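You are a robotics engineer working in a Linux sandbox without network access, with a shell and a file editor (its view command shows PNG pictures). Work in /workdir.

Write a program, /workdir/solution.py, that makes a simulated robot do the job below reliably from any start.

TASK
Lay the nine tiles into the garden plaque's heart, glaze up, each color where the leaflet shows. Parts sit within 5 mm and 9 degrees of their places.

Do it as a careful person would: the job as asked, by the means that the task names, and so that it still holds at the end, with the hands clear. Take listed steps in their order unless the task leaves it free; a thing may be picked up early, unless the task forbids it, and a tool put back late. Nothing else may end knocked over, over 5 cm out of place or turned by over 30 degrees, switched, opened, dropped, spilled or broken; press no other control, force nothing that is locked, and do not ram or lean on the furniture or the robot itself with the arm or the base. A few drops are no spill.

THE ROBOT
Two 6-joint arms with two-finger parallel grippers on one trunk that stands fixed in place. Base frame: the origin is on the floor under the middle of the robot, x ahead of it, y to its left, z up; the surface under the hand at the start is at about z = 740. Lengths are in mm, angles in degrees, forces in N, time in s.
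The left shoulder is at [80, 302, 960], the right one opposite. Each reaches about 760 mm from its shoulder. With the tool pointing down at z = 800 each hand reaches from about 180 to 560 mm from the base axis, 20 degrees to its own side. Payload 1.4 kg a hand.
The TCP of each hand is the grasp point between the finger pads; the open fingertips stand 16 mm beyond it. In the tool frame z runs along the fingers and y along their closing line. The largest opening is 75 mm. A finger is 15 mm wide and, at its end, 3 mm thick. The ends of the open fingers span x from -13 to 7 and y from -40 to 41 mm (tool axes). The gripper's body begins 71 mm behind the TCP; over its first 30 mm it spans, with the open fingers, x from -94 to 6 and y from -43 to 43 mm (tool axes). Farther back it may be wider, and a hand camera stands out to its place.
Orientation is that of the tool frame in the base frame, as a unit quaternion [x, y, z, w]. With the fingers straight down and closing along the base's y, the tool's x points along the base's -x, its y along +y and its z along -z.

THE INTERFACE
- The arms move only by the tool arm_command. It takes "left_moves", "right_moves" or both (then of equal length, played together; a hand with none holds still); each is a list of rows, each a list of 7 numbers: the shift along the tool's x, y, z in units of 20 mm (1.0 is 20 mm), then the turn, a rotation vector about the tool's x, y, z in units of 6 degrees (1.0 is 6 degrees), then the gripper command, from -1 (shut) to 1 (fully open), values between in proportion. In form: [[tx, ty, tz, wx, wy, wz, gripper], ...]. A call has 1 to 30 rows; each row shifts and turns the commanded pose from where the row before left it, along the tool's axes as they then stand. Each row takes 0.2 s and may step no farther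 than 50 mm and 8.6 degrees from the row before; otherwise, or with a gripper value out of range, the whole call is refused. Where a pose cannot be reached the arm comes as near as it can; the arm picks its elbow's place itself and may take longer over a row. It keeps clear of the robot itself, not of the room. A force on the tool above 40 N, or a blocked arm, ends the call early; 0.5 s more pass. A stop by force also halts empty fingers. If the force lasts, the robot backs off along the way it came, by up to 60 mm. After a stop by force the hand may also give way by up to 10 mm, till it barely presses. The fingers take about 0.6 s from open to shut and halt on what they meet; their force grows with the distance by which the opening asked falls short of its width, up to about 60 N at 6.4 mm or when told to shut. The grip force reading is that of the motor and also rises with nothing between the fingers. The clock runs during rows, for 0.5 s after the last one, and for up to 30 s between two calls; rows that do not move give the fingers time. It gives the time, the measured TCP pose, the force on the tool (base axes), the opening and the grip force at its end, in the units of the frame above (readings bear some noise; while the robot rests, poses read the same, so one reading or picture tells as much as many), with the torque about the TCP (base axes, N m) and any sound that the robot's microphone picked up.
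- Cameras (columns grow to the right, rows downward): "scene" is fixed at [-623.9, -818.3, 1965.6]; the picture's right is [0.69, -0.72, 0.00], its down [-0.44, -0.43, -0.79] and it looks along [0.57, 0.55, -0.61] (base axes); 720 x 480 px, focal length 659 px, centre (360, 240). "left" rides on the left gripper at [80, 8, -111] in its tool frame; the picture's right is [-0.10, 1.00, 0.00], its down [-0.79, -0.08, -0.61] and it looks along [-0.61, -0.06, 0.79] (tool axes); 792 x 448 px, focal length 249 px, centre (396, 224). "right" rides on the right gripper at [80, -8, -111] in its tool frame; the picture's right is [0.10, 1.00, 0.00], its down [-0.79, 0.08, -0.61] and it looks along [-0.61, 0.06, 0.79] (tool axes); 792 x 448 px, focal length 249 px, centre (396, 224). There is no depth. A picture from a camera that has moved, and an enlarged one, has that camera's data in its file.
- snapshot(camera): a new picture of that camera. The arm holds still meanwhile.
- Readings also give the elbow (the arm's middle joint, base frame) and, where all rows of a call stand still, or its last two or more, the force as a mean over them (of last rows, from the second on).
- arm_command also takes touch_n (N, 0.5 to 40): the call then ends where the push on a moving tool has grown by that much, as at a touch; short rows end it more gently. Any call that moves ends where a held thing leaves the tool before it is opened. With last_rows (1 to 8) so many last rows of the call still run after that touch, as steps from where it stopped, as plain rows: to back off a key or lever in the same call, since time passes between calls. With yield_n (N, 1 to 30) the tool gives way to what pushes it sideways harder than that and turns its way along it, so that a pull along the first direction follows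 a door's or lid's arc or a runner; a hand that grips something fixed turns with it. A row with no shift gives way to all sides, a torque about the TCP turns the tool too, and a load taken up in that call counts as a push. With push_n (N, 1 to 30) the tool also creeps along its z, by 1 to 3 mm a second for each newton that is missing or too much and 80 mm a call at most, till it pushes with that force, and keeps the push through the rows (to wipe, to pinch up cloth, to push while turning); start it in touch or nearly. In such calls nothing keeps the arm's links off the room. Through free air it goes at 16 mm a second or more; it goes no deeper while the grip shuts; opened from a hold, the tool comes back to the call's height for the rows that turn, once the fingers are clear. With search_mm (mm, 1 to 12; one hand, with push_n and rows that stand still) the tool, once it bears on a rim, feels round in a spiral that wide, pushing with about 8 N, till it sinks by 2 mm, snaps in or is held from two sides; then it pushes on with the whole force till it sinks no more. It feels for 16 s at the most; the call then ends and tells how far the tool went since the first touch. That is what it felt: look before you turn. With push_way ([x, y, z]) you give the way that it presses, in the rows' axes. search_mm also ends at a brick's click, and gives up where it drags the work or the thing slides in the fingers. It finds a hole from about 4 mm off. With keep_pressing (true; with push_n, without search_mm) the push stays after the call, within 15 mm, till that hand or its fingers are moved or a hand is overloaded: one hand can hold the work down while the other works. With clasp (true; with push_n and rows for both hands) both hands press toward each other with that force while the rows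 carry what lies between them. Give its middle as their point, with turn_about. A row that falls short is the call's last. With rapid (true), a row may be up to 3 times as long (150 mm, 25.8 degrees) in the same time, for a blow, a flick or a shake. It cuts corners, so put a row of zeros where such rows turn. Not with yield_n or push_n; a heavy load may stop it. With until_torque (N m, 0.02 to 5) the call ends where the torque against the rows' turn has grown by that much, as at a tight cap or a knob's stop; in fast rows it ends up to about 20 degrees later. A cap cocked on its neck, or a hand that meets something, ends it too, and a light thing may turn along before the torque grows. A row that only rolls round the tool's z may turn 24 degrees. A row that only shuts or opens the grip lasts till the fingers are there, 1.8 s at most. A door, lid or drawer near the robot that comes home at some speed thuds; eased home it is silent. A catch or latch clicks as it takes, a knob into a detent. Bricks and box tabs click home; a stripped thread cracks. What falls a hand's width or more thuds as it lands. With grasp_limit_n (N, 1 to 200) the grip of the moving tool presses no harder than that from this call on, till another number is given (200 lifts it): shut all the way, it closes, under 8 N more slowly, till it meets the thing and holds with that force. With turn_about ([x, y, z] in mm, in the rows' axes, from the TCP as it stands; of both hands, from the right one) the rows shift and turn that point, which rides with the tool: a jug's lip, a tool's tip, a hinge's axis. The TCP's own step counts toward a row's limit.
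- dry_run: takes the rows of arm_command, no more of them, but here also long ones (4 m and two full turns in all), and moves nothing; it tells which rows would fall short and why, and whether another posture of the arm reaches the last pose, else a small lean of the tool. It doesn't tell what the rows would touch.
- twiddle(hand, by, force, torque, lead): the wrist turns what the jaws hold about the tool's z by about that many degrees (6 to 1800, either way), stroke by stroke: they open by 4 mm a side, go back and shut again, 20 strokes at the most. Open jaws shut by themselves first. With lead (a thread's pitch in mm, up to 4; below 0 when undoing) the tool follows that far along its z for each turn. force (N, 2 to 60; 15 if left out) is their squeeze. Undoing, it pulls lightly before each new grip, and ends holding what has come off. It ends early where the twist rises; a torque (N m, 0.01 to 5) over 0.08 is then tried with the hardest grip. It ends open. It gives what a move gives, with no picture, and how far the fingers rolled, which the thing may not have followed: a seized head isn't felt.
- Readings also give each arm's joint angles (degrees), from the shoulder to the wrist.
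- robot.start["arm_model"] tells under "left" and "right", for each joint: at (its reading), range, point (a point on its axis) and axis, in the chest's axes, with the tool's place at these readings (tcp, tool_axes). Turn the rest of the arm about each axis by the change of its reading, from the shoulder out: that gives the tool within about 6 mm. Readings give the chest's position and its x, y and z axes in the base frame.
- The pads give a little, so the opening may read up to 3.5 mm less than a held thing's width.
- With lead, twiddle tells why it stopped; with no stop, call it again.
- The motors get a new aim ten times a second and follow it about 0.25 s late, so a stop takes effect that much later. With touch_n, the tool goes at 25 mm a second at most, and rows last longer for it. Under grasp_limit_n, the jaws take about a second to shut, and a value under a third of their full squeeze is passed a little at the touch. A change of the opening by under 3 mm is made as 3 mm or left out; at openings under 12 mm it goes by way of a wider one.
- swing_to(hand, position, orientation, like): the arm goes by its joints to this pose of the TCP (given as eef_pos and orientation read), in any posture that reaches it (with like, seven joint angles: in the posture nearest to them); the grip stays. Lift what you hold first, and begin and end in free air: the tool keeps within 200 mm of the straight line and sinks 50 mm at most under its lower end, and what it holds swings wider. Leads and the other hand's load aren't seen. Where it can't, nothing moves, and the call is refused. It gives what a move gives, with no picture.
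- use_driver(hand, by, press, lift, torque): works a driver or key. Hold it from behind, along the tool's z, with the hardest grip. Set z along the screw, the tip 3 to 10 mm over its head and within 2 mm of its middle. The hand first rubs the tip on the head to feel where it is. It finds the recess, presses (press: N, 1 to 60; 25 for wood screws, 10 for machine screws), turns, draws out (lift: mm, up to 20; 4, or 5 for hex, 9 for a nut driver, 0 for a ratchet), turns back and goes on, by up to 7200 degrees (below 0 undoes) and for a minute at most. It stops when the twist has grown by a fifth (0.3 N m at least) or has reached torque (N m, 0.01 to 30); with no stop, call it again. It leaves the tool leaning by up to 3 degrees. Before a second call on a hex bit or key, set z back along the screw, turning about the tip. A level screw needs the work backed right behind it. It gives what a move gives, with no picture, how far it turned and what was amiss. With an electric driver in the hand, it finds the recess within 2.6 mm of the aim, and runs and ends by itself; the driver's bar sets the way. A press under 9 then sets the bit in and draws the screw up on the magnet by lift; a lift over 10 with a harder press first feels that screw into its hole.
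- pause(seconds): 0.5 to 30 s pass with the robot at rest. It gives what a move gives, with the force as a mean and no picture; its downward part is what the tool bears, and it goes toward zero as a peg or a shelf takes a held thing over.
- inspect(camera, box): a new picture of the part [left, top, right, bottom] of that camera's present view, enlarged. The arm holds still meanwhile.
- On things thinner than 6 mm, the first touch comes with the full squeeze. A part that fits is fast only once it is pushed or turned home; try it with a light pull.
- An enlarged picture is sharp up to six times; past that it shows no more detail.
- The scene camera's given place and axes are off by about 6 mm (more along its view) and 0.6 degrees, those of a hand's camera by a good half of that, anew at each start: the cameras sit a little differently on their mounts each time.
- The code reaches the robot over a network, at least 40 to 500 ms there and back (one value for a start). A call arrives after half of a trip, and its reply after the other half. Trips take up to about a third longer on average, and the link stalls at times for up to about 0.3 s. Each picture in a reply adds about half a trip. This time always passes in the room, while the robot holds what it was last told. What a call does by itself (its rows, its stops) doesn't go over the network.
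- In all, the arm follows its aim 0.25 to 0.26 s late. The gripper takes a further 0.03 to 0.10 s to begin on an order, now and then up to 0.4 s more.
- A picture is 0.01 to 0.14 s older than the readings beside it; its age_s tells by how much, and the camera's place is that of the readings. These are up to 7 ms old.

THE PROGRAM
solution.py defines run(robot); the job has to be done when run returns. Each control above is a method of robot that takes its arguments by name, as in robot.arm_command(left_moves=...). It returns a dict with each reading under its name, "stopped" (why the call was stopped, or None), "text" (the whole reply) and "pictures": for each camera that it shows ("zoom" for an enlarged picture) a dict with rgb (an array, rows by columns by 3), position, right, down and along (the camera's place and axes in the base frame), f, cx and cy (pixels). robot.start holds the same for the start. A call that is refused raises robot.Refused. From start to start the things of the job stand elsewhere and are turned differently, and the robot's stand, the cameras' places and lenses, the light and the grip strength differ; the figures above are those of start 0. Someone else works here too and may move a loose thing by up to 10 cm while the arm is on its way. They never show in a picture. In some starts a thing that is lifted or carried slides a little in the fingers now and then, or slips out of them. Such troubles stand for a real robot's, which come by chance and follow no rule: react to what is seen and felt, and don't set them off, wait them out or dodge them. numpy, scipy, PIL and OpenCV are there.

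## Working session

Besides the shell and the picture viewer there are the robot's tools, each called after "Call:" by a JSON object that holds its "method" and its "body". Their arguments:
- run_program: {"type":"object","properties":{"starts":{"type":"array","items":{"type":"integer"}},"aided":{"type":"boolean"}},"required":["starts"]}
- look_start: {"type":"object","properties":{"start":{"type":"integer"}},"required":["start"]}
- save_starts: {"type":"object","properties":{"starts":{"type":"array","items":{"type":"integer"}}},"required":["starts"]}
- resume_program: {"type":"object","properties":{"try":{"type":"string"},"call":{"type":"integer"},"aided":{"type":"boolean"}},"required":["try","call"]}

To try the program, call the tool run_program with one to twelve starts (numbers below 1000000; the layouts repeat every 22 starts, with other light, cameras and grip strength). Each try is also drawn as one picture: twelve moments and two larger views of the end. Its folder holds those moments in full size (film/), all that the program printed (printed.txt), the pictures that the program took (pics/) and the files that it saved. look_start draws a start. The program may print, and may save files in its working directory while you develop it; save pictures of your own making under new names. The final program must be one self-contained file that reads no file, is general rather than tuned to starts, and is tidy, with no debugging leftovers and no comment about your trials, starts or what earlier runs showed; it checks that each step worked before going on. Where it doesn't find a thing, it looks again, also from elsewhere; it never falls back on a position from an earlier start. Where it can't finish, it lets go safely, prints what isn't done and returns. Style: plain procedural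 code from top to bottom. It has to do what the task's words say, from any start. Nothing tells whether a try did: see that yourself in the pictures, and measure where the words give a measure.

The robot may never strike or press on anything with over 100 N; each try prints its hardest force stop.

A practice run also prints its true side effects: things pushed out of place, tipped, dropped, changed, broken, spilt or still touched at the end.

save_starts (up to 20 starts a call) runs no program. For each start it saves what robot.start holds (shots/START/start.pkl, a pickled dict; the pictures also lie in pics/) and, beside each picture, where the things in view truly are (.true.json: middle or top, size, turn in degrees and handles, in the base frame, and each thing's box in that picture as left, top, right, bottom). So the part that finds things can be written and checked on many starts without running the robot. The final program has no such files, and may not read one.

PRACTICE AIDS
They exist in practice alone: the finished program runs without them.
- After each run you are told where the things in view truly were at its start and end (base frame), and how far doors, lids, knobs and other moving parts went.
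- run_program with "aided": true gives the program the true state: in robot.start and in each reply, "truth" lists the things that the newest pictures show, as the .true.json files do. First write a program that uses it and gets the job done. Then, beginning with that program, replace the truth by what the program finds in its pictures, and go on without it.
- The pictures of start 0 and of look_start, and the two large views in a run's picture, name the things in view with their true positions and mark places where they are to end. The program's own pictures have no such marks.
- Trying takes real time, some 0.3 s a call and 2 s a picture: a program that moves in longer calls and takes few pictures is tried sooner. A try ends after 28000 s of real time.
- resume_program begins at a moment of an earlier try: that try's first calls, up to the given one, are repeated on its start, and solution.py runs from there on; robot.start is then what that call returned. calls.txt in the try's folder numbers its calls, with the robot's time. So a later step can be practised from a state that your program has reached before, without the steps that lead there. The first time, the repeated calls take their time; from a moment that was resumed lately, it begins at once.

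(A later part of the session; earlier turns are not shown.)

Call:
{"method": "run_program", "body": {"starts": [375,376,383,385,387,390,391,392,394,395]}}

```text
start 375: the program ran to its end; ended at 1081 s after 569 calls; force stops 0; side effects: none; picture: runs/052_start375/film.png
truly, at the start (base frame, mm): teal mosaic tile middle [458.0, 222.0, 747.0], turned -165.0 degrees; orange mosaic tile middle [585.0, 304.0, 747.0], turned -124.0 degrees; green mosaic tile middle [552.0, 171.0, 747.0], turned -132.0 degrees; yellow mosaic tile middle [634.0, 167.0, 747.0], turned -161.0 degrees; pink mosaic tile middle [369.0, 264.0, 747.0], turned 166.0 degrees; blue mosaic tile middle [287.0, -51.0, 747.0], turned 82.0 degrees; red mosaic tile middle [603.0, -331.0, 747.0], turned -76.0 degrees; purple mosaic tile middle [388.0, -213.0, 747.0], turned -3.0 degrees; white mosaic tile middle [495.0, -229.0, 747.0], turned -11.0 degrees; garden plaque middle [515.0, 0.0, 749.0], turned -90.0 degrees
truly, at the end (base frame, mm): teal mosaic tile middle [479.0, 20.0, 760.0], turned -45.0 degrees; orange mosaic tile middle [571.0, -37.0, 760.0], turned -44.0 degrees; green mosaic tile middle [495.0, -38.0, 760.0], turned -44.0 degrees; yellow mosaic tile middle [540.0, -71.0, 760.0], turned -45.0 degrees; pink mosaic tile middle [572.0, 39.0, 760.0], turned -46.0 degrees; blue mosaic tile middle [477.0, -18.0, 760.0], turned -45.0 degrees; red mosaic tile middle [534.0, 76.0, 760.0], turned -46.0 degrees; purple mosaic tile middle [527.0, -70.0, 760.0], turned -46.0 degrees; white mosaic tile middle [535.0, 1.0, 760.0], turned -45.0 degrees; green candle jar middle [465.0, -615.0, 771.0], turned -90.0 degrees; purple candle jar middle [515.0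, -530.0, 771.0], turned -90.0 degrees; blue candle jar middle [560.0, -615.0, 771.0], turned -90.0 degrees; wick bar middle [575.0, -700.0, 748.0], turned 2.0 degrees; wick bar middle [580.0, -748.0, 748.0], turned -1.0 degrees; wick bar middle [575.0, -796.0, 748.0], turned 1.0 degrees
Setback: the red tile is not where it was seen.
All nine tiles lie in their places.

start 376: the program ran to its end; ended at 1039 s after 572 calls; force stops 0; side effects: none; picture: runs/052_start376/film.png
truly, at the start (base frame, mm): teal mosaic tile middle [530.0, 76.0, 747.0], turned -105.0 degrees; orange mosaic tile middle [329.0, 172.0, 747.0], turned 168.0 degrees; green mosaic tile middle [646.0, 65.0, 747.0], turned -9.0 degrees; yellow mosaic tile middle [581.0, 252.0, 747.0], turned -36.0 degrees; pink mosaic tile middle [492.0, 181.0, 747.0], turned 70.0 degrees; blue mosaic tile middle [280.0, -222.0, 747.0], turned 119.0 degrees; red mosaic tile middle [405.0, -327.0, 747.0], turned 36.0 degrees; purple mosaic tile middle [248.0, -359.0, 747.0], turned 67.0 degrees; white mosaic tile middle [545.0, -294.0, 747.0], turned 23.0 degrees; garden plaque middle [515.0, -100.0, 749.0], turned -90.0 degrees
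truly, at the end (base frame, mm): teal mosaic tile middle [479.0, -80.0, 760.0], turned -45.0 degrees; orange mosaic tile middle [572.0, -138.0, 760.0], turned -45.0 degrees; green mosaic tile middle [495.0, -138.0, 760.0], turned -44.0 degrees; yellow mosaic tile middle [542.0, -171.0, 760.0], turned -45.0 degrees; pink mosaic tile middle [573.0, -62.0, 760.0], turned -45.0 degrees; blue mosaic tile middle [477.0, -119.0, 760.0], turned 134.0 degrees; red mosaic tile middle [535.0, -24.0, 760.0], turned -45.0 degrees; purple mosaic tile middle [528.0, -169.0, 760.0], turned -45.0 degrees; white mosaic tile middle [535.0, -99.0, 760.0], turned 135.0 degrees; purple candle jar middle [515.0, -630.0, 771.0], turned -90.0 degrees; green candle jar middle [465.0, -715.0, 771.0], turned -90.0 degrees; blue candle jar middle [560.0, -715.0, 771.0], turned -90.0 degrees
All nine tiles lie in their places.

start 383: the program ran to its end; ended at 1990 s after 1030 calls; force stops 0; side effects: none; picture: runs/052_start383/film.png
truly, at the start (base frame, mm): teal mosaic tile middle [286.0, -42.0, 747.0], turned 166.0 degrees; orange mosaic tile middle [395.0, 146.0, 747.0], turned 53.0 degrees; green mosaic tile middle [560.0, 171.0, 747.0], turned -50.0 degrees; yellow mosaic tile middle [609.0, 256.0, 747.0], turned -80.0 degrees; pink mosaic tile middle [467.0, 249.0, 747.0], turned -81.0 degrees; blue mosaic tile middle [382.0, -288.0, 747.0], turned -30.0 degrees; red mosaic tile middle [567.0, -364.0, 747.0], turned -57.0 degrees; purple mosaic tile middle [708.0, -430.0, 747.0], turned -40.0 degrees; white mosaic tile middle [698.0, -328.0, 747.0], turned 177.0 degrees; garden plaque middle [515.0, -100.0, 749.0], turned -90.0 degrees; purple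 candle jar middle [515.0, -630.0, 771.0], turned -90.0 degrees; leaflet middle [747.0, -36.0, 873.0], turned -90.0 degrees
truly, at the end (base frame, mm): teal mosaic tile middle [476.0, -83.0, 760.0], turned -46.0 degrees; orange mosaic tile middle [573.0, -138.0, 760.0], turned -45.0 degrees; green mosaic tile middle [495.0, -139.0, 760.0], turned -45.0 degrees; yellow mosaic tile middle [540.0, -171.0, 760.0], turned -45.0 degrees; pink mosaic tile middle [572.0, -61.0, 760.0], turned -45.0 degrees; blue mosaic tile middle [476.0, -120.0, 760.0], turned -46.0 degrees; red mosaic tile middle [533.0, -25.0, 760.0], turned -45.0 degrees; purple mosaic tile middle [529.0, -171.0, 760.0], turned -45.0 degrees; white mosaic tile middle [535.0, -102.0, 760.0], turned 135.0 degrees; purple candle jar middle [515.0, -630.0, 771.0], turned -90.0 degrees; green candle jar middle [465.0, -715.0, 771.0], turned -90.0 degrees; blue candle jar middle [560.0, -715.0, 771.0], turned -90.0 degrees; wick bar middle [575.0, -800.0, 748.0], turned 2.0 degrees
Setback: left arm: stopped in row 9 (left hand): the held thing left the tool.
Setback: right arm: stopped in row 15 (right hand): the held thing left the tool.
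Setback: the white tile is nowhere to be seen.
Setback: the white tile is nowhere to be seen.
Setback: the white tile is nowhere to be seen.
Setback: the white tile is nowhere to be seen.
All nine tiles lie in their places.

start 385: the program ran to its end; ended at 3078 s after 1214 calls; force stops 0; side effects: none; picture: runs/052_start385/film.png
truly, at the start (base frame, mm): teal mosaic tile middle [592.0, 262.0, 747.0], turned -92.0 degrees; orange mosaic tile middle [362.0, 389.0, 747.0], turned 85.0 degrees; green mosaic tile middle [640.0, 410.0, 747.0], turned 96.0 degrees; yellow mosaic tile middle [334.0, 200.0, 747.0], turned -131.0 degrees; pink mosaic tile middle [509.0, 376.0, 747.0], turned 76.0 degrees; blue mosaic tile middle [498.0, -114.0, 747.0], turned -52.0 degrees; red mosaic tile middle [527.0, -229.0, 747.0], turned 97.0 degrees; purple mosaic tile middle [250.0, -81.0, 747.0], turned -102.0 degrees; white mosaic tile middle [662.0, -85.0, 747.0], turned 22.0 degrees; green candle jar middle [465.0, -515.0, 771.0], turned -90.0 degrees; purple candle jar middle [515.0, -430.0, 771.0], turned -90.0 degrees; garden plaque middle [515.0, 100.0, 749.0], turned -90.0 degrees; blue candle jar middle [560.0, -515.0, 771.0], turned -90.0 degrees; wick bar middle [575.0, -600.0, 748.0], turned 2.0 degrees; wick bar middle [580.0, -648.0, 748.0], turned -1.0 degrees
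truly, at the end (base frame, mm): teal mosaic tile middle [479.0, 119.0, 760.0], turned -45.0 degrees; orange mosaic tile middle [571.0, 63.0, 760.0], turned -46.0 degrees; green mosaic tile middle [498.0, 61.0, 760.0], turned -45.0 degrees; yellow mosaic tile middle [458.0, 144.0, 771.0], turned 170.0 degrees; pink mosaic tile middle [572.0, 137.0, 760.0], turned -47.0 degrees; blue mosaic tile middle [478.0, 81.0, 760.0], turned -45.0 degrees; red mosaic tile middle [535.0, 175.0, 760.0], turned -45.0 degrees; purple mosaic tile middle [530.0, 30.0, 760.0], turned -41.0 degrees; white mosaic tile middle [534.0, 100.0, 760.0], turned 45.0 degrees; green candle jar middle [465.0, -515.0, 771.0], turned -90.0 degrees; purple candle jar middle [515.0, -430.0, 771.0], turned -90.0 degrees; blue candle jar middle [560.0, -515.0, 771.0], turned -90.0 degrees; wick bar middle [575.0, -600.0, 748.0], turned 2.0 degrees; wick bar middle [580.0, -648.0, 748.0], turned -1.0 degrees; wick bar middle [575.0, -696.0, 748.0], turned 1.0 degrees; wick bar middle [580.0, -744.0, 748.0], turned -2.0 degrees
Setback: the blue tile is not where it was seen.
Setback: the fingers did not close on the yellow tile.
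Setback: left arm: stopped in row 2 (left hand): the held thing left the tool.
Setback: the yellow tile is nowhere to be seen.
Setback: the yellow tile is not where it was seen.
Setback: the yellow tile is nowhere to be seen.
Setback: the yellow tile is nowhere to be seen.
Setback: the yellow tile is nowhere to be seen.
Setback: the yellow tile is nowhere to be seen.
Setback: the yellow tile is nowhere to be seen.
Setback: the yellow tile is not where it was seen.
Setback: the yellow tile is not where it was seen.
Setback: the yellow tile is not where it was seen.
Not done: these tiles are not in their places: yellow.

start 387: the program ran to its end; ended at 1562 s after 693 calls; force stops 0; side effects: none; picture: runs/052_start387/film.png
truly, at the start (base frame, mm): teal mosaic tile middle [543.0, 89.0, 747.0], turned -5.0 degrees; orange mosaic tile middle [275.0, 102.0, 747.0], turned 13.0 degrees; green mosaic tile middle [720.0, 125.0, 747.0], turned 129.0 degrees; yellow mosaic tile middle [593.0, 206.0, 747.0], turned -105.0 degrees; pink mosaic tile middle [278.0, 228.0, 747.0], turned 57.0 degrees; blue mosaic tile middle [301.0, -305.0, 747.0], turned -76.0 degrees; red mosaic tile middle [529.0, -369.0, 747.0], turned -71.0 degrees; purple mosaic tile middle [621.0, -309.0, 747.0], turned -155.0 degrees; white mosaic tile middle [563.0, -490.0, 747.0], turned -20.0 degrees; garden plaque middle [515.0, -100.0, 749.0], turned -90.0 degrees
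truly, at the end (base frame, mm): teal mosaic tile middle [479.0, -80.0, 760.0], turned -45.0 degrees; orange mosaic tile middle [572.0, -138.0, 760.0], turned -44.0 degrees; green mosaic tile middle [496.0, -137.0, 760.0], turned -45.0 degrees; yellow mosaic tile middle [540.0, -171.0, 760.0], turned -45.0 degrees; pink mosaic tile middle [572.0, -63.0, 760.0], turned -45.0 degrees; blue mosaic tile middle [477.0, -118.0, 760.0], turned -46.0 degrees; red mosaic tile middle [534.0, -25.0, 760.0], turned -45.0 degrees; purple mosaic tile middle [528.0, -171.0, 760.0], turned -46.0 degrees; white mosaic tile middle [534.0, -100.0, 760.0], turned 45.0 degrees; purple candle jar middle [515.0, -630.0, 771.0], turned -90.0 degrees; green candle jar middle [465.0, -715.0, 771.0], turned -90.0 degrees; blue candle jar middle [560.0, -715.0, 771.0], turned -90.0 degrees; wick bar middle [575.0, -800.0, 748.0], turned 2.0 degrees
Setback: the fingers did not close on the teal tile.
Setback: the purple tile is not where it was seen.
Setback: the fingers did not close on the purple tile.
All nine tiles lie in their places.

start 390: the program ran to its end; ended at 1259 s after 586 calls; force stops 0; side effects: none; picture: runs/052_start390/film.png
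truly, at the start (base frame, mm): teal mosaic tile middle [532.0, 73.0, 747.0], turned 80.0 degrees; orange mosaic tile middle [346.0, 278.0, 747.0], turned -10.0 degrees; green mosaic tile middle [650.0, 82.0, 747.0], turned 54.0 degrees; yellow mosaic tile middle [340.0, -22.0, 747.0], turned -51.0 degrees; pink mosaic tile middle [441.0, 373.0, 747.0], turned 101.0 degrees; blue mosaic tile middle [322.0, -237.0, 747.0], turned -47.0 degrees; red mosaic tile middle [649.0, -366.0, 747.0], turned -144.0 degrees; purple mosaic tile middle [383.0, -407.0, 747.0], turned 126.0 degrees; white mosaic tile middle [486.0, -420.0, 747.0], turned 164.0 degrees; garden plaque middle [515.0, -100.0, 749.0], turned -90.0 degrees
truly, at the end (base frame, mm): teal mosaic tile middle [479.0, -81.0, 760.0], turned -45.0 degrees; orange mosaic tile middle [572.0, -138.0, 760.0], turned -45.0 degrees; green mosaic tile middle [497.0, -138.0, 760.0], turned -46.0 degrees; yellow mosaic tile middle [540.0, -171.0, 760.0], turned -46.0 degrees; pink mosaic tile middle [573.0, -60.0, 760.0], turned -44.0 degrees; blue mosaic tile middle [478.0, -119.0, 760.0], turned -45.0 degrees; red mosaic tile middle [535.0, -25.0, 760.0], turned -44.0 degrees; purple mosaic tile middle [529.0, -170.0, 760.0], turned -44.0 degrees; white mosaic tile middle [535.0, -101.0, 760.0], turned 135.0 degrees; purple candle jar middle [515.0, -630.0, 771.0], turned -90.0 degrees; green candle jar middle [465.0, -715.0, 771.0], turned -90.0 degrees; blue candle jar middle [560.0, -715.0, 771.0], turned -90.0 degrees
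Setback: left arm: stopped in row 6 (left hand): the held thing left the tool.
All nine tiles lie in their places.

start 391: the program ran to its end; ended at 1277 s after 642 calls; force stops 0; side effects: none; picture: runs/052_start391/film.png
truly, at the start (base frame, mm): teal mosaic tile middle [563.0, 151.0, 747.0], turned 37.0 degrees; orange mosaic tile middle [403.0, 151.0, 747.0], turned 44.0 degrees; green mosaic tile middle [721.0, 204.0, 747.0], turned -102.0 degrees; yellow mosaic tile middle [443.0, 241.0, 747.0], turned -91.0 degrees; pink mosaic tile middle [724.0, 319.0, 747.0], turned 101.0 degrees; blue mosaic tile middle [374.0, -276.0, 747.0], turned -71.0 degrees; red mosaic tile middle [530.0, -335.0, 747.0], turned 61.0 degrees; purple mosaic tile middle [573.0, -227.0, 747.0], turned -146.0 degrees; white mosaic tile middle [353.0, -390.0, 747.0], turned 59.0 degrees; garden plaque middle [515.0, -50.0, 749.0], turned -90.0 degrees
truly, at the end (base frame, mm): teal mosaic tile middle [479.0, -31.0, 760.0], turned -45.0 degrees; orange mosaic tile middle [570.0, -88.0, 760.0], turned -44.0 degrees; green mosaic tile middle [496.0, -89.0, 760.0], turned -45.0 degrees; yellow mosaic tile middle [540.0, -121.0, 760.0], turned -44.0 degrees; pink mosaic tile middle [572.0, -11.0, 760.0], turned -45.0 degrees; blue mosaic tile middle [478.0, -69.0, 760.0], turned -46.0 degrees; red mosaic tile middle [535.0, 26.0, 760.0], turned -45.0 degrees; purple mosaic tile middle [530.0, -120.0, 760.0], turned -44.0 degrees; white mosaic tile middle [534.0, -50.0, 760.0], turned 45.0 degrees; purple candle jar middle [515.0, -580.0, 771.0], turned -90.0 degrees; green candle jar middle [465.0, -665.0, 771.0], turned -90.0 degrees; blue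 candle jar middle [560.0, -665.0, 771.0], turned -90.0 degrees; wick bar middle [575.0, -750.0, 748.0], turned 2.0 degrees
Setback: the teal tile is not where it was seen.
All nine tiles lie in their places.

start 392: the program ran to its end; ended at 931 s after 488 calls; force stops 0; side effects: none; picture: runs/052_start392/film.png
truly, at the start (base frame, mm): teal mosaic tile middle [289.0, -37.0, 747.0], turned -95.0 degrees; orange mosaic tile middle [376.0, 128.0, 747.0], turned -37.0 degrees; green mosaic tile middle [583.0, 155.0, 747.0], turned 174.0 degrees; yellow mosaic tile middle [482.0, 311.0, 747.0], turned 9.0 degrees; pink mosaic tile middle [663.0, 286.0, 747.0], turned -43.0 degrees; blue mosaic tile middle [385.0, -278.0, 747.0], turned 171.0 degrees; red mosaic tile middle [362.0, -437.0, 747.0], turned -85.0 degrees; purple mosaic tile middle [563.0, -268.0, 747.0], turned 167.0 degrees; white mosaic tile middle [513.0, -403.0, 747.0], turned 108.0 degrees; garden plaque middle [515.0, -100.0, 749.0], turned -90.0 degrees
truly, at the end (base frame, mm): teal mosaic tile middle [479.0, -80.0, 760.0], turned -45.0 degrees; orange mosaic tile middle [571.0, -138.0, 760.0], turned -44.0 degrees; green mosaic tile middle [498.0, -138.0, 760.0], turned -45.0 degrees; yellow mosaic tile middle [538.0, -171.0, 760.0], turned -45.0 degrees; pink mosaic tile middle [573.0, -61.0, 760.0], turned -45.0 degrees; blue mosaic tile middle [478.0, -118.0, 760.0], turned 134.0 degrees; red mosaic tile middle [533.0, -24.0, 760.0], turned -45.0 degrees; purple mosaic tile middle [528.0, -169.0, 760.0], turned -45.0 degrees; white mosaic tile middle [534.0, -100.0, 760.0], turned -135.0 degrees; purple candle jar middle [515.0, -630.0, 771.0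], turned -90.0 degrees; green candle jar middle [465.0, -715.0, 771.0], turned -90.0 degrees; blue candle jar middle [560.0, -715.0, 771.0], turned -90.0 degrees; wick bar middle [575.0, -800.0, 748.0], turned 2.0 degrees
All nine tiles lie in their places.

start 394: the program ran to its end; ended at 951 s after 510 calls; force stops 0; side effects: none; picture: runs/052_start394/film.png
truly, at the start (base frame, mm): teal mosaic tile middle [493.0, 86.0, 747.0], turned -74.0 degrees; orange mosaic tile middle [346.0, 103.0, 747.0], turned 68.0 degrees; green mosaic tile middle [539.0, 260.0, 747.0], turned -60.0 degrees; yellow mosaic tile middle [639.0, 114.0, 747.0], turned 142.0 degrees; pink mosaic tile middle [426.0, 318.0, 747.0], turned 69.0 degrees; blue mosaic tile middle [428.0, -313.0, 747.0], turned 173.0 degrees; red mosaic tile middle [514.0, -449.0, 747.0], turned 20.0 degrees; purple mosaic tile middle [659.0, -281.0, 747.0], turned -47.0 degrees; white mosaic tile middle [422.0, -411.0, 747.0], turned 150.0 degrees; garden plaque middle [515.0, -100.0, 749.0], turned -90.0 degrees
truly, at the end (base frame, mm): teal mosaic tile middle [478.0, -80.0, 760.0], turned -45.0 degrees; orange mosaic tile middle [571.0, -137.0, 760.0], turned -43.0 degrees; green mosaic tile middle [496.0, -138.0, 760.0], turned -44.0 degrees; yellow mosaic tile middle [541.0, -169.0, 760.0], turned -44.0 degrees; pink mosaic tile middle [573.0, -61.0, 760.0], turned -43.0 degrees; blue mosaic tile middle [478.0, -119.0, 760.0], turned 135.0 degrees; red mosaic tile middle [535.0, -25.0, 760.0], turned -45.0 degrees; purple mosaic tile middle [529.0, -170.0, 760.0], turned -44.0 degrees; white mosaic tile middle [536.0, -98.0, 760.0], turned -133.0 degrees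; purple candle jar middle [515.0, -630.0, 771.0], turned -90.0 degrees; green candle jar middle [465.0, -715.0, 771.0], turned -90.0 degrees; blue candle jar middle [560.0, -715.0, 771.0], turned -90.0 degrees
Setback: the green tile is not where it was seen.
All nine tiles lie in their places.

start 395: the program ran to its end; ended at 976 s after 467 calls; force stops 0; side effects: none; picture: runs/052_start395/film.png
truly, at the start (base frame, mm): teal mosaic tile middle [365.0, 351.0, 747.0], turned -142.0 degrees; orange mosaic tile middle [519.0, 475.0, 747.0], turned 3.0 degrees; green mosaic tile middle [595.0, 189.0, 747.0], turned 87.0 degrees; yellow mosaic tile middle [601.0, 277.0, 747.0], turned -89.0 degrees; pink mosaic tile middle [491.0, 277.0, 747.0], turned 125.0 degrees; blue mosaic tile middle [532.0, -236.0, 747.0], turned 2.0 degrees; red mosaic tile middle [404.0, -175.0, 747.0], turned -42.0 degrees; purple mosaic tile middle [658.0, -325.0, 747.0], turned -72.0 degrees; white mosaic tile middle [475.0, -405.0, 747.0], turned 42.0 degrees; garden plaque middle [515.0, 0.0, 749.0], turned -90.0 degrees; green candle jar middle [465.0, -615.0, 771.0], turned -90.0 degrees; purple candle jar middle [515.0, -530.0, 771.0], turned -90.0 degrees; blue candle jar middle [560.0, -615.0, 771.0], turned -90.0 degrees
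truly, at the end (base frame, mm): teal mosaic tile middle [479.0, 18.0, 760.0], turned -45.0 degrees; orange mosaic tile middle [571.0, -38.0, 760.0], turned -46.0 degrees; green mosaic tile middle [497.0, -39.0, 760.0], turned -45.0 degrees; yellow mosaic tile middle [540.0, -71.0, 760.0], turned -46.0 degrees; pink mosaic tile middle [571.0, 38.0, 760.0], turned -46.0 degrees; blue mosaic tile middle [479.0, -19.0, 760.0], turned -45.0 degrees; red mosaic tile middle [534.0, 75.0, 760.0], turned -47.0 degrees; purple mosaic tile middle [528.0, -70.0, 760.0], turned -45.0 degrees; white mosaic tile middle [534.0, 0.0, 760.0], turned 135.0 degrees; green candle jar middle [465.0, -615.0, 771.0], turned -90.0 degrees; purple candle jar middle [515.0, -530.0, 771.0], turned -90.0 degrees; blue candle jar middle [560.0, -615.0, 771.0], turned -90.0 degrees; wick bar middle [575.0, -700.0, 748.0], turned 2.0 degrees; wick bar middle [580.0, -748.0, 748.0], turned -1.0 degrees; wick bar middle [575.0, -796.0, 748.0], turned 1.0 degrees
All nine tiles lie in their places.
```

```bash
cd /workdir && cat dev/t59.py && python3 dev/t59.py 052; cat dev/t56.py; cat dev/t54.py
```

```text
import sys,glob,re,json,numpy as np,cv2
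from PIL import Image, ImageDraw
run=sys.argv[1]
dirs=sorted(glob.glob(f'runs/{run}_start*'))
py={0:100,1:0,2:-100,3:-50,4:-50,5:50,6:100,7:-100,8:50,9:-100,10:-100,11:100,12:0,13:-100,14:0,15:0,16:-100,17:-50,18:-100,19:-100,20:-100,21:0}
W,H=360,240
sheet=Image.new('RGB',(5*W,H*((len(dirs)+4)//5)))
for i,d in enumerate(dirs):
    s=int(d.split('start')[1]); L=s%22
    c=np.array([565 if L in(3,4) else 515,py[L],767.])
    fs=sorted(glob.glob(d+'/pics/*.png'),key=lambda f:int(f.split('/')[-1].split('_')[0]))
    best=None
    for f in fs[::-1][:40]:
        j=json.load(open(f[:-4]+'.json'))
        im=Image.open(f)
        def proj(p):
            v=p-np.array(j['position']); z=v@np.array(j['along'])
            return np.array([j['cx']+j['f']*v@np.array(j['right'])/z, j['cy']+j['f']*v@np.array(j['down'])/z])
        ps=[proj(c+np.array([a,b,0])) for a,b in((20,76),(-36,20),(10,85))]
        if all(20<p[0]<im.size[0]-20 and 20<p[1]<im.size[1]-20 for p in ps):
            best=f;break
    im=Image.open(best or fs[-1]).convert('RGB'); im.thumbnail((W,H))
    sheet.paste(im,((i%5)*W,(i//5)*H))
    ImageDraw.Draw(sheet).text(((i%5)*W+3,(i//5)*H+3),f'{s} {best and best.split("/")[-1]} of {fs[-1].split("/")[-1]}',fill='red')
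sheet.save('tmp/a.png')
import numpy as np
nom=dict(green=(-18.1,-39.2),blue=(-37.2,-19.1),teal=(-36.7,19.6),white=(20.1,0),red=(20.1,76.3),pink=(58.2,38.2),purple=(13.8,-71.1),yellow=(26.3,-71.1),orange=(58.2,-38.2))
order='teal orange green yellow pink blue red purple white'.split()
data={
330:((515,100),[(478,120),(571,62),(496,62),(540,30),(572,139),(477,81),(534,175),(528,30),(534,101)]),
331:((515,0),[(478,18),(571,-39),(496,-38),(541,-72),(573,39),(477,-20),(533,76),(528,-70),(535,-1)]),
333:((565,-50),[(528,-31),(623,-89),(544,-88),(590,-122),(622,-11),(528,-70),(585,26),(579,-120),(585,-50)]),
334:((565,-50),[(529,-31),(622,-87),(546,-88),(592,-121),(621,-11),(529,-69),(584,25),(581,-122),(583,-50)]),
337:((515,-100),[(479,-81),(571,-138),(496,-139),(540,-171),(572,-61),(478,-119),(534,-25),(527,-169),(535,-100)]),
341:((515,100),[(479,120),(572,62),(496,62),(541,28),(571,136),(478,82),(534,177),(530,29),(533,100)]),
343:((515,-100),[(478,-82),(571,-139),(496,-138),(542,-172),(571,-62),(478,-119),(535,-25),(526,-170),(534,-101)]),
345:((515,0),[(480,21),(571,-38),(498,-39),(540,-71),(573,35),(477,-19),(535,76),(530,-71),(535,0)]),
348:((515,-100),[(479,-80),(570,-139),(496,-139),(539,-171),(572,-62),(478,-118),(534,-24),(527,-171),(534,-100)]),
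351:((515,0),[(479,19),(573,-38),(497,-40),(542,-70),(573,37),(477,-19),(535,75),(530,-70),(535,-1)]),
}
for s,(c,ps) in data.items():
    e={n:np.hypot(*(np.array(p)-c-np.array(nom[n]))) for n,p in zip(order,ps)}
    w=max(e,key=e.get); print(s,w,round(e[w],1),'mean',round(np.mean(list(e.values())),1))
import cv2,glob,json,numpy as np,sys
run=sys.argv[1]; a,b,step=map(int,sys.argv[2:5])
F=[f for f in sorted(glob.glob(f'/workdir/runs/{run}/pics/*.png')) if a<=int(f.split('/')[-1][:3])<=b][::step]
ims=[]
for f in F:
    im=np.ascontiguousarray(cv2.resize(cv2.imread(f),(480,272),interpolation=cv2.INTER_AREA)[::-1,::-1]); cv2.putText(im,f.split('/')[-1][:-4],(4,18),0,.6,(0,255,255),2); ims.append(im)
ims+=[ims[0]*0]*(-len(ims)%4)
cv2.imwrite('/workdir/tmp/a.png',np.vstack([np.hstack(ims[i:i+4]) for i in range(0,len(ims),4)])); print(len(F))
```

View /workdir/tmp/a.png

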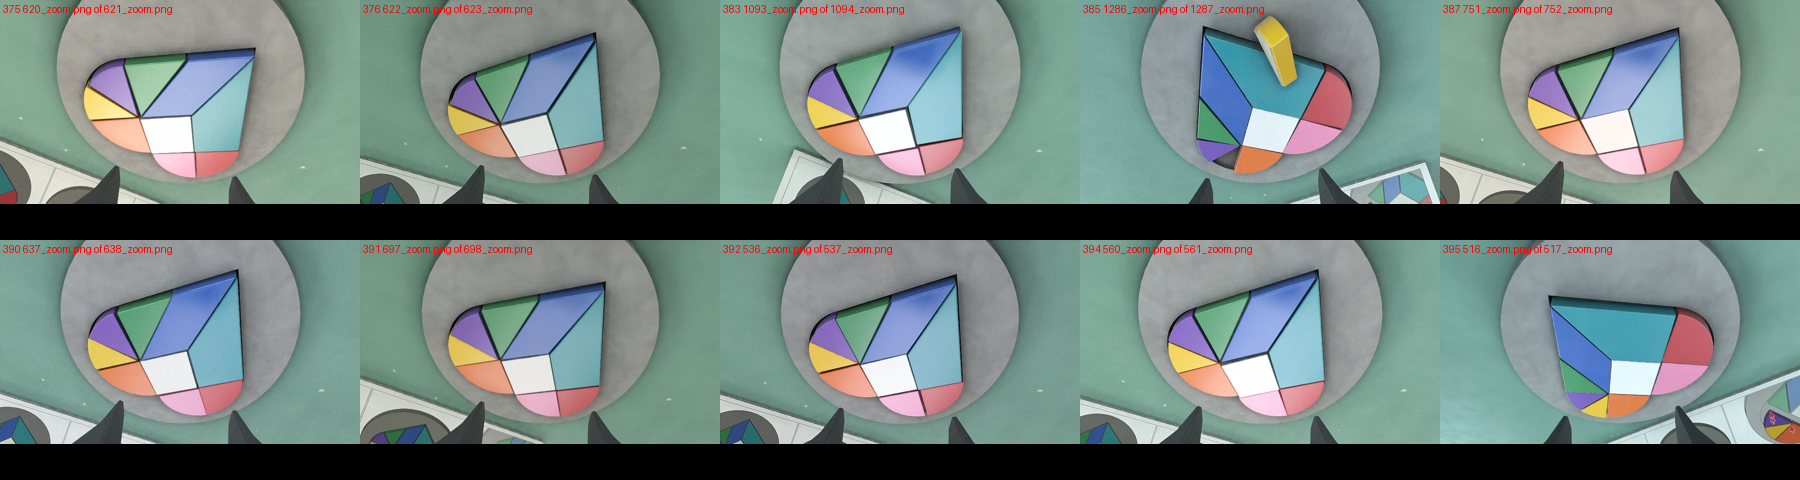

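```bash
cd /workdir && python3 - <<'P'
import numpy as np
nom=dict(green=(-18.1,-39.2),blue=(-37.2,-19.1),teal=(-36.7,19.6),white=(20.1,0),red=(20.1,76.3),pink=(58.2,38.2),purple=(13.8,-71.1),yellow=(26.3,-71.1),orange=(58.2,-38.2))
order='teal orange green yellow pink blue red purple white'.split()
data={
375:((515,0),[(479,20),(571,-37),(495,-38),(540,-71),(572,39),(477,-18),(534,76),(527,-70),(535,1)]),
376:((515,-100),[(479,-80),(572,-138),(495,-138),(542,-171),(573,-62),(477,-119),(535,-24),(528,-169),(535,-99)]),
383:((515,-100),[(476,-83),(573,-138),(495,-139),(540,-171),(572,-61),(476,-120),(533,-25),(529,-171),(535,-102)]),
387:((515,-100),[(479,-80),(572,-138),(496,-137),(540,-171),(572,-63),(477,-118),(534,-25),(528,-171),(534,-100)]),
390:((515,-100),[(479,-81),(572,-138),(497,-138),(540,-171),(573,-60),(478,-119),(535,-25),(529,-170),(535,-101)]),
391:((515,-50),[(479,-31),(570,-88),(496,-89),(540,-121),(572,-11),(478,-69),(535,26),(530,-120),(534,-50)]),
392:((515,-100),[(479,-80),(571,-138),(498,-138),(538,-171),(573,-61),(478,-118),(533,-24),(528,-169),(534,-100)]),
394:((515,-100),[(478,-80),(571,-137),(496,-138),(541,-169),(573,-61),(478,-119),(535,-25),(529,-170),(536,-98)]),
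395:((515,0),[(479,18),(571,-38),(497,-39),(540,-71),(571,38),(479,-19),(534,75),(528,-70),(534,0)]),
}
for s,(c,ps) in data.items():
    e={n:np.hypot(*(np.array(p)-c-np.array(nom[n]))) for n,p in zip(order,ps)}
    w=max(e,key=e.get); print(s,w,round(e[w],1))
P
cmp solution.py tmp/final_052.py && echo same; grep -n -i -E "open\(|pickle|truth|DEV|\blog\(|start [0-9]|trial|earlier run|imwrite|\.save" solution.py; grep -n "^import\|^from" solution.py; grep -n "^\s*#" solution.py | grep -v -- "-----"
```

```text
375 orange 2.5
376 green 2.2
383 teal 3.5
387 green 2.4
390 pink 1.8
391 orange 3.2
392 yellow 3.3
394 orange 2.5
395 orange 2.2
same
12:from contextlib import suppress
13:from copy import copy
14:from functools import partial
15:from itertools import product
16:from types import SimpleNamespace as Record
18:import cv2
19:import numpy as np
20:from scipy.optimize import least_squares, minimize
21:from scipy.spatial import ConvexHull, QhullError
22:from scipy.spatial.distance import cdist
23:from scipy.spatial.transform import Rotation
82:# The robot keeps its hands' outermost points, given in the tool frame, clear of its stand's front and top.
154:# The leaflet's pattern in its order of laying, in tile units along the heart's straight sides from its tip.
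312:# Hue, its tolerance, and the least saturation of each glaze and of the tiles' bare backs.
320:# How far a fit may move a thing or a camera, in mm along and degrees about the base axes.
1078:    # The fingers stand beside the tile and hide none of it; gleams on its creases would mislead about its distance.
1773:    # A tile that seems tilted although it is within its place is worth a second look before it is touched again.
```

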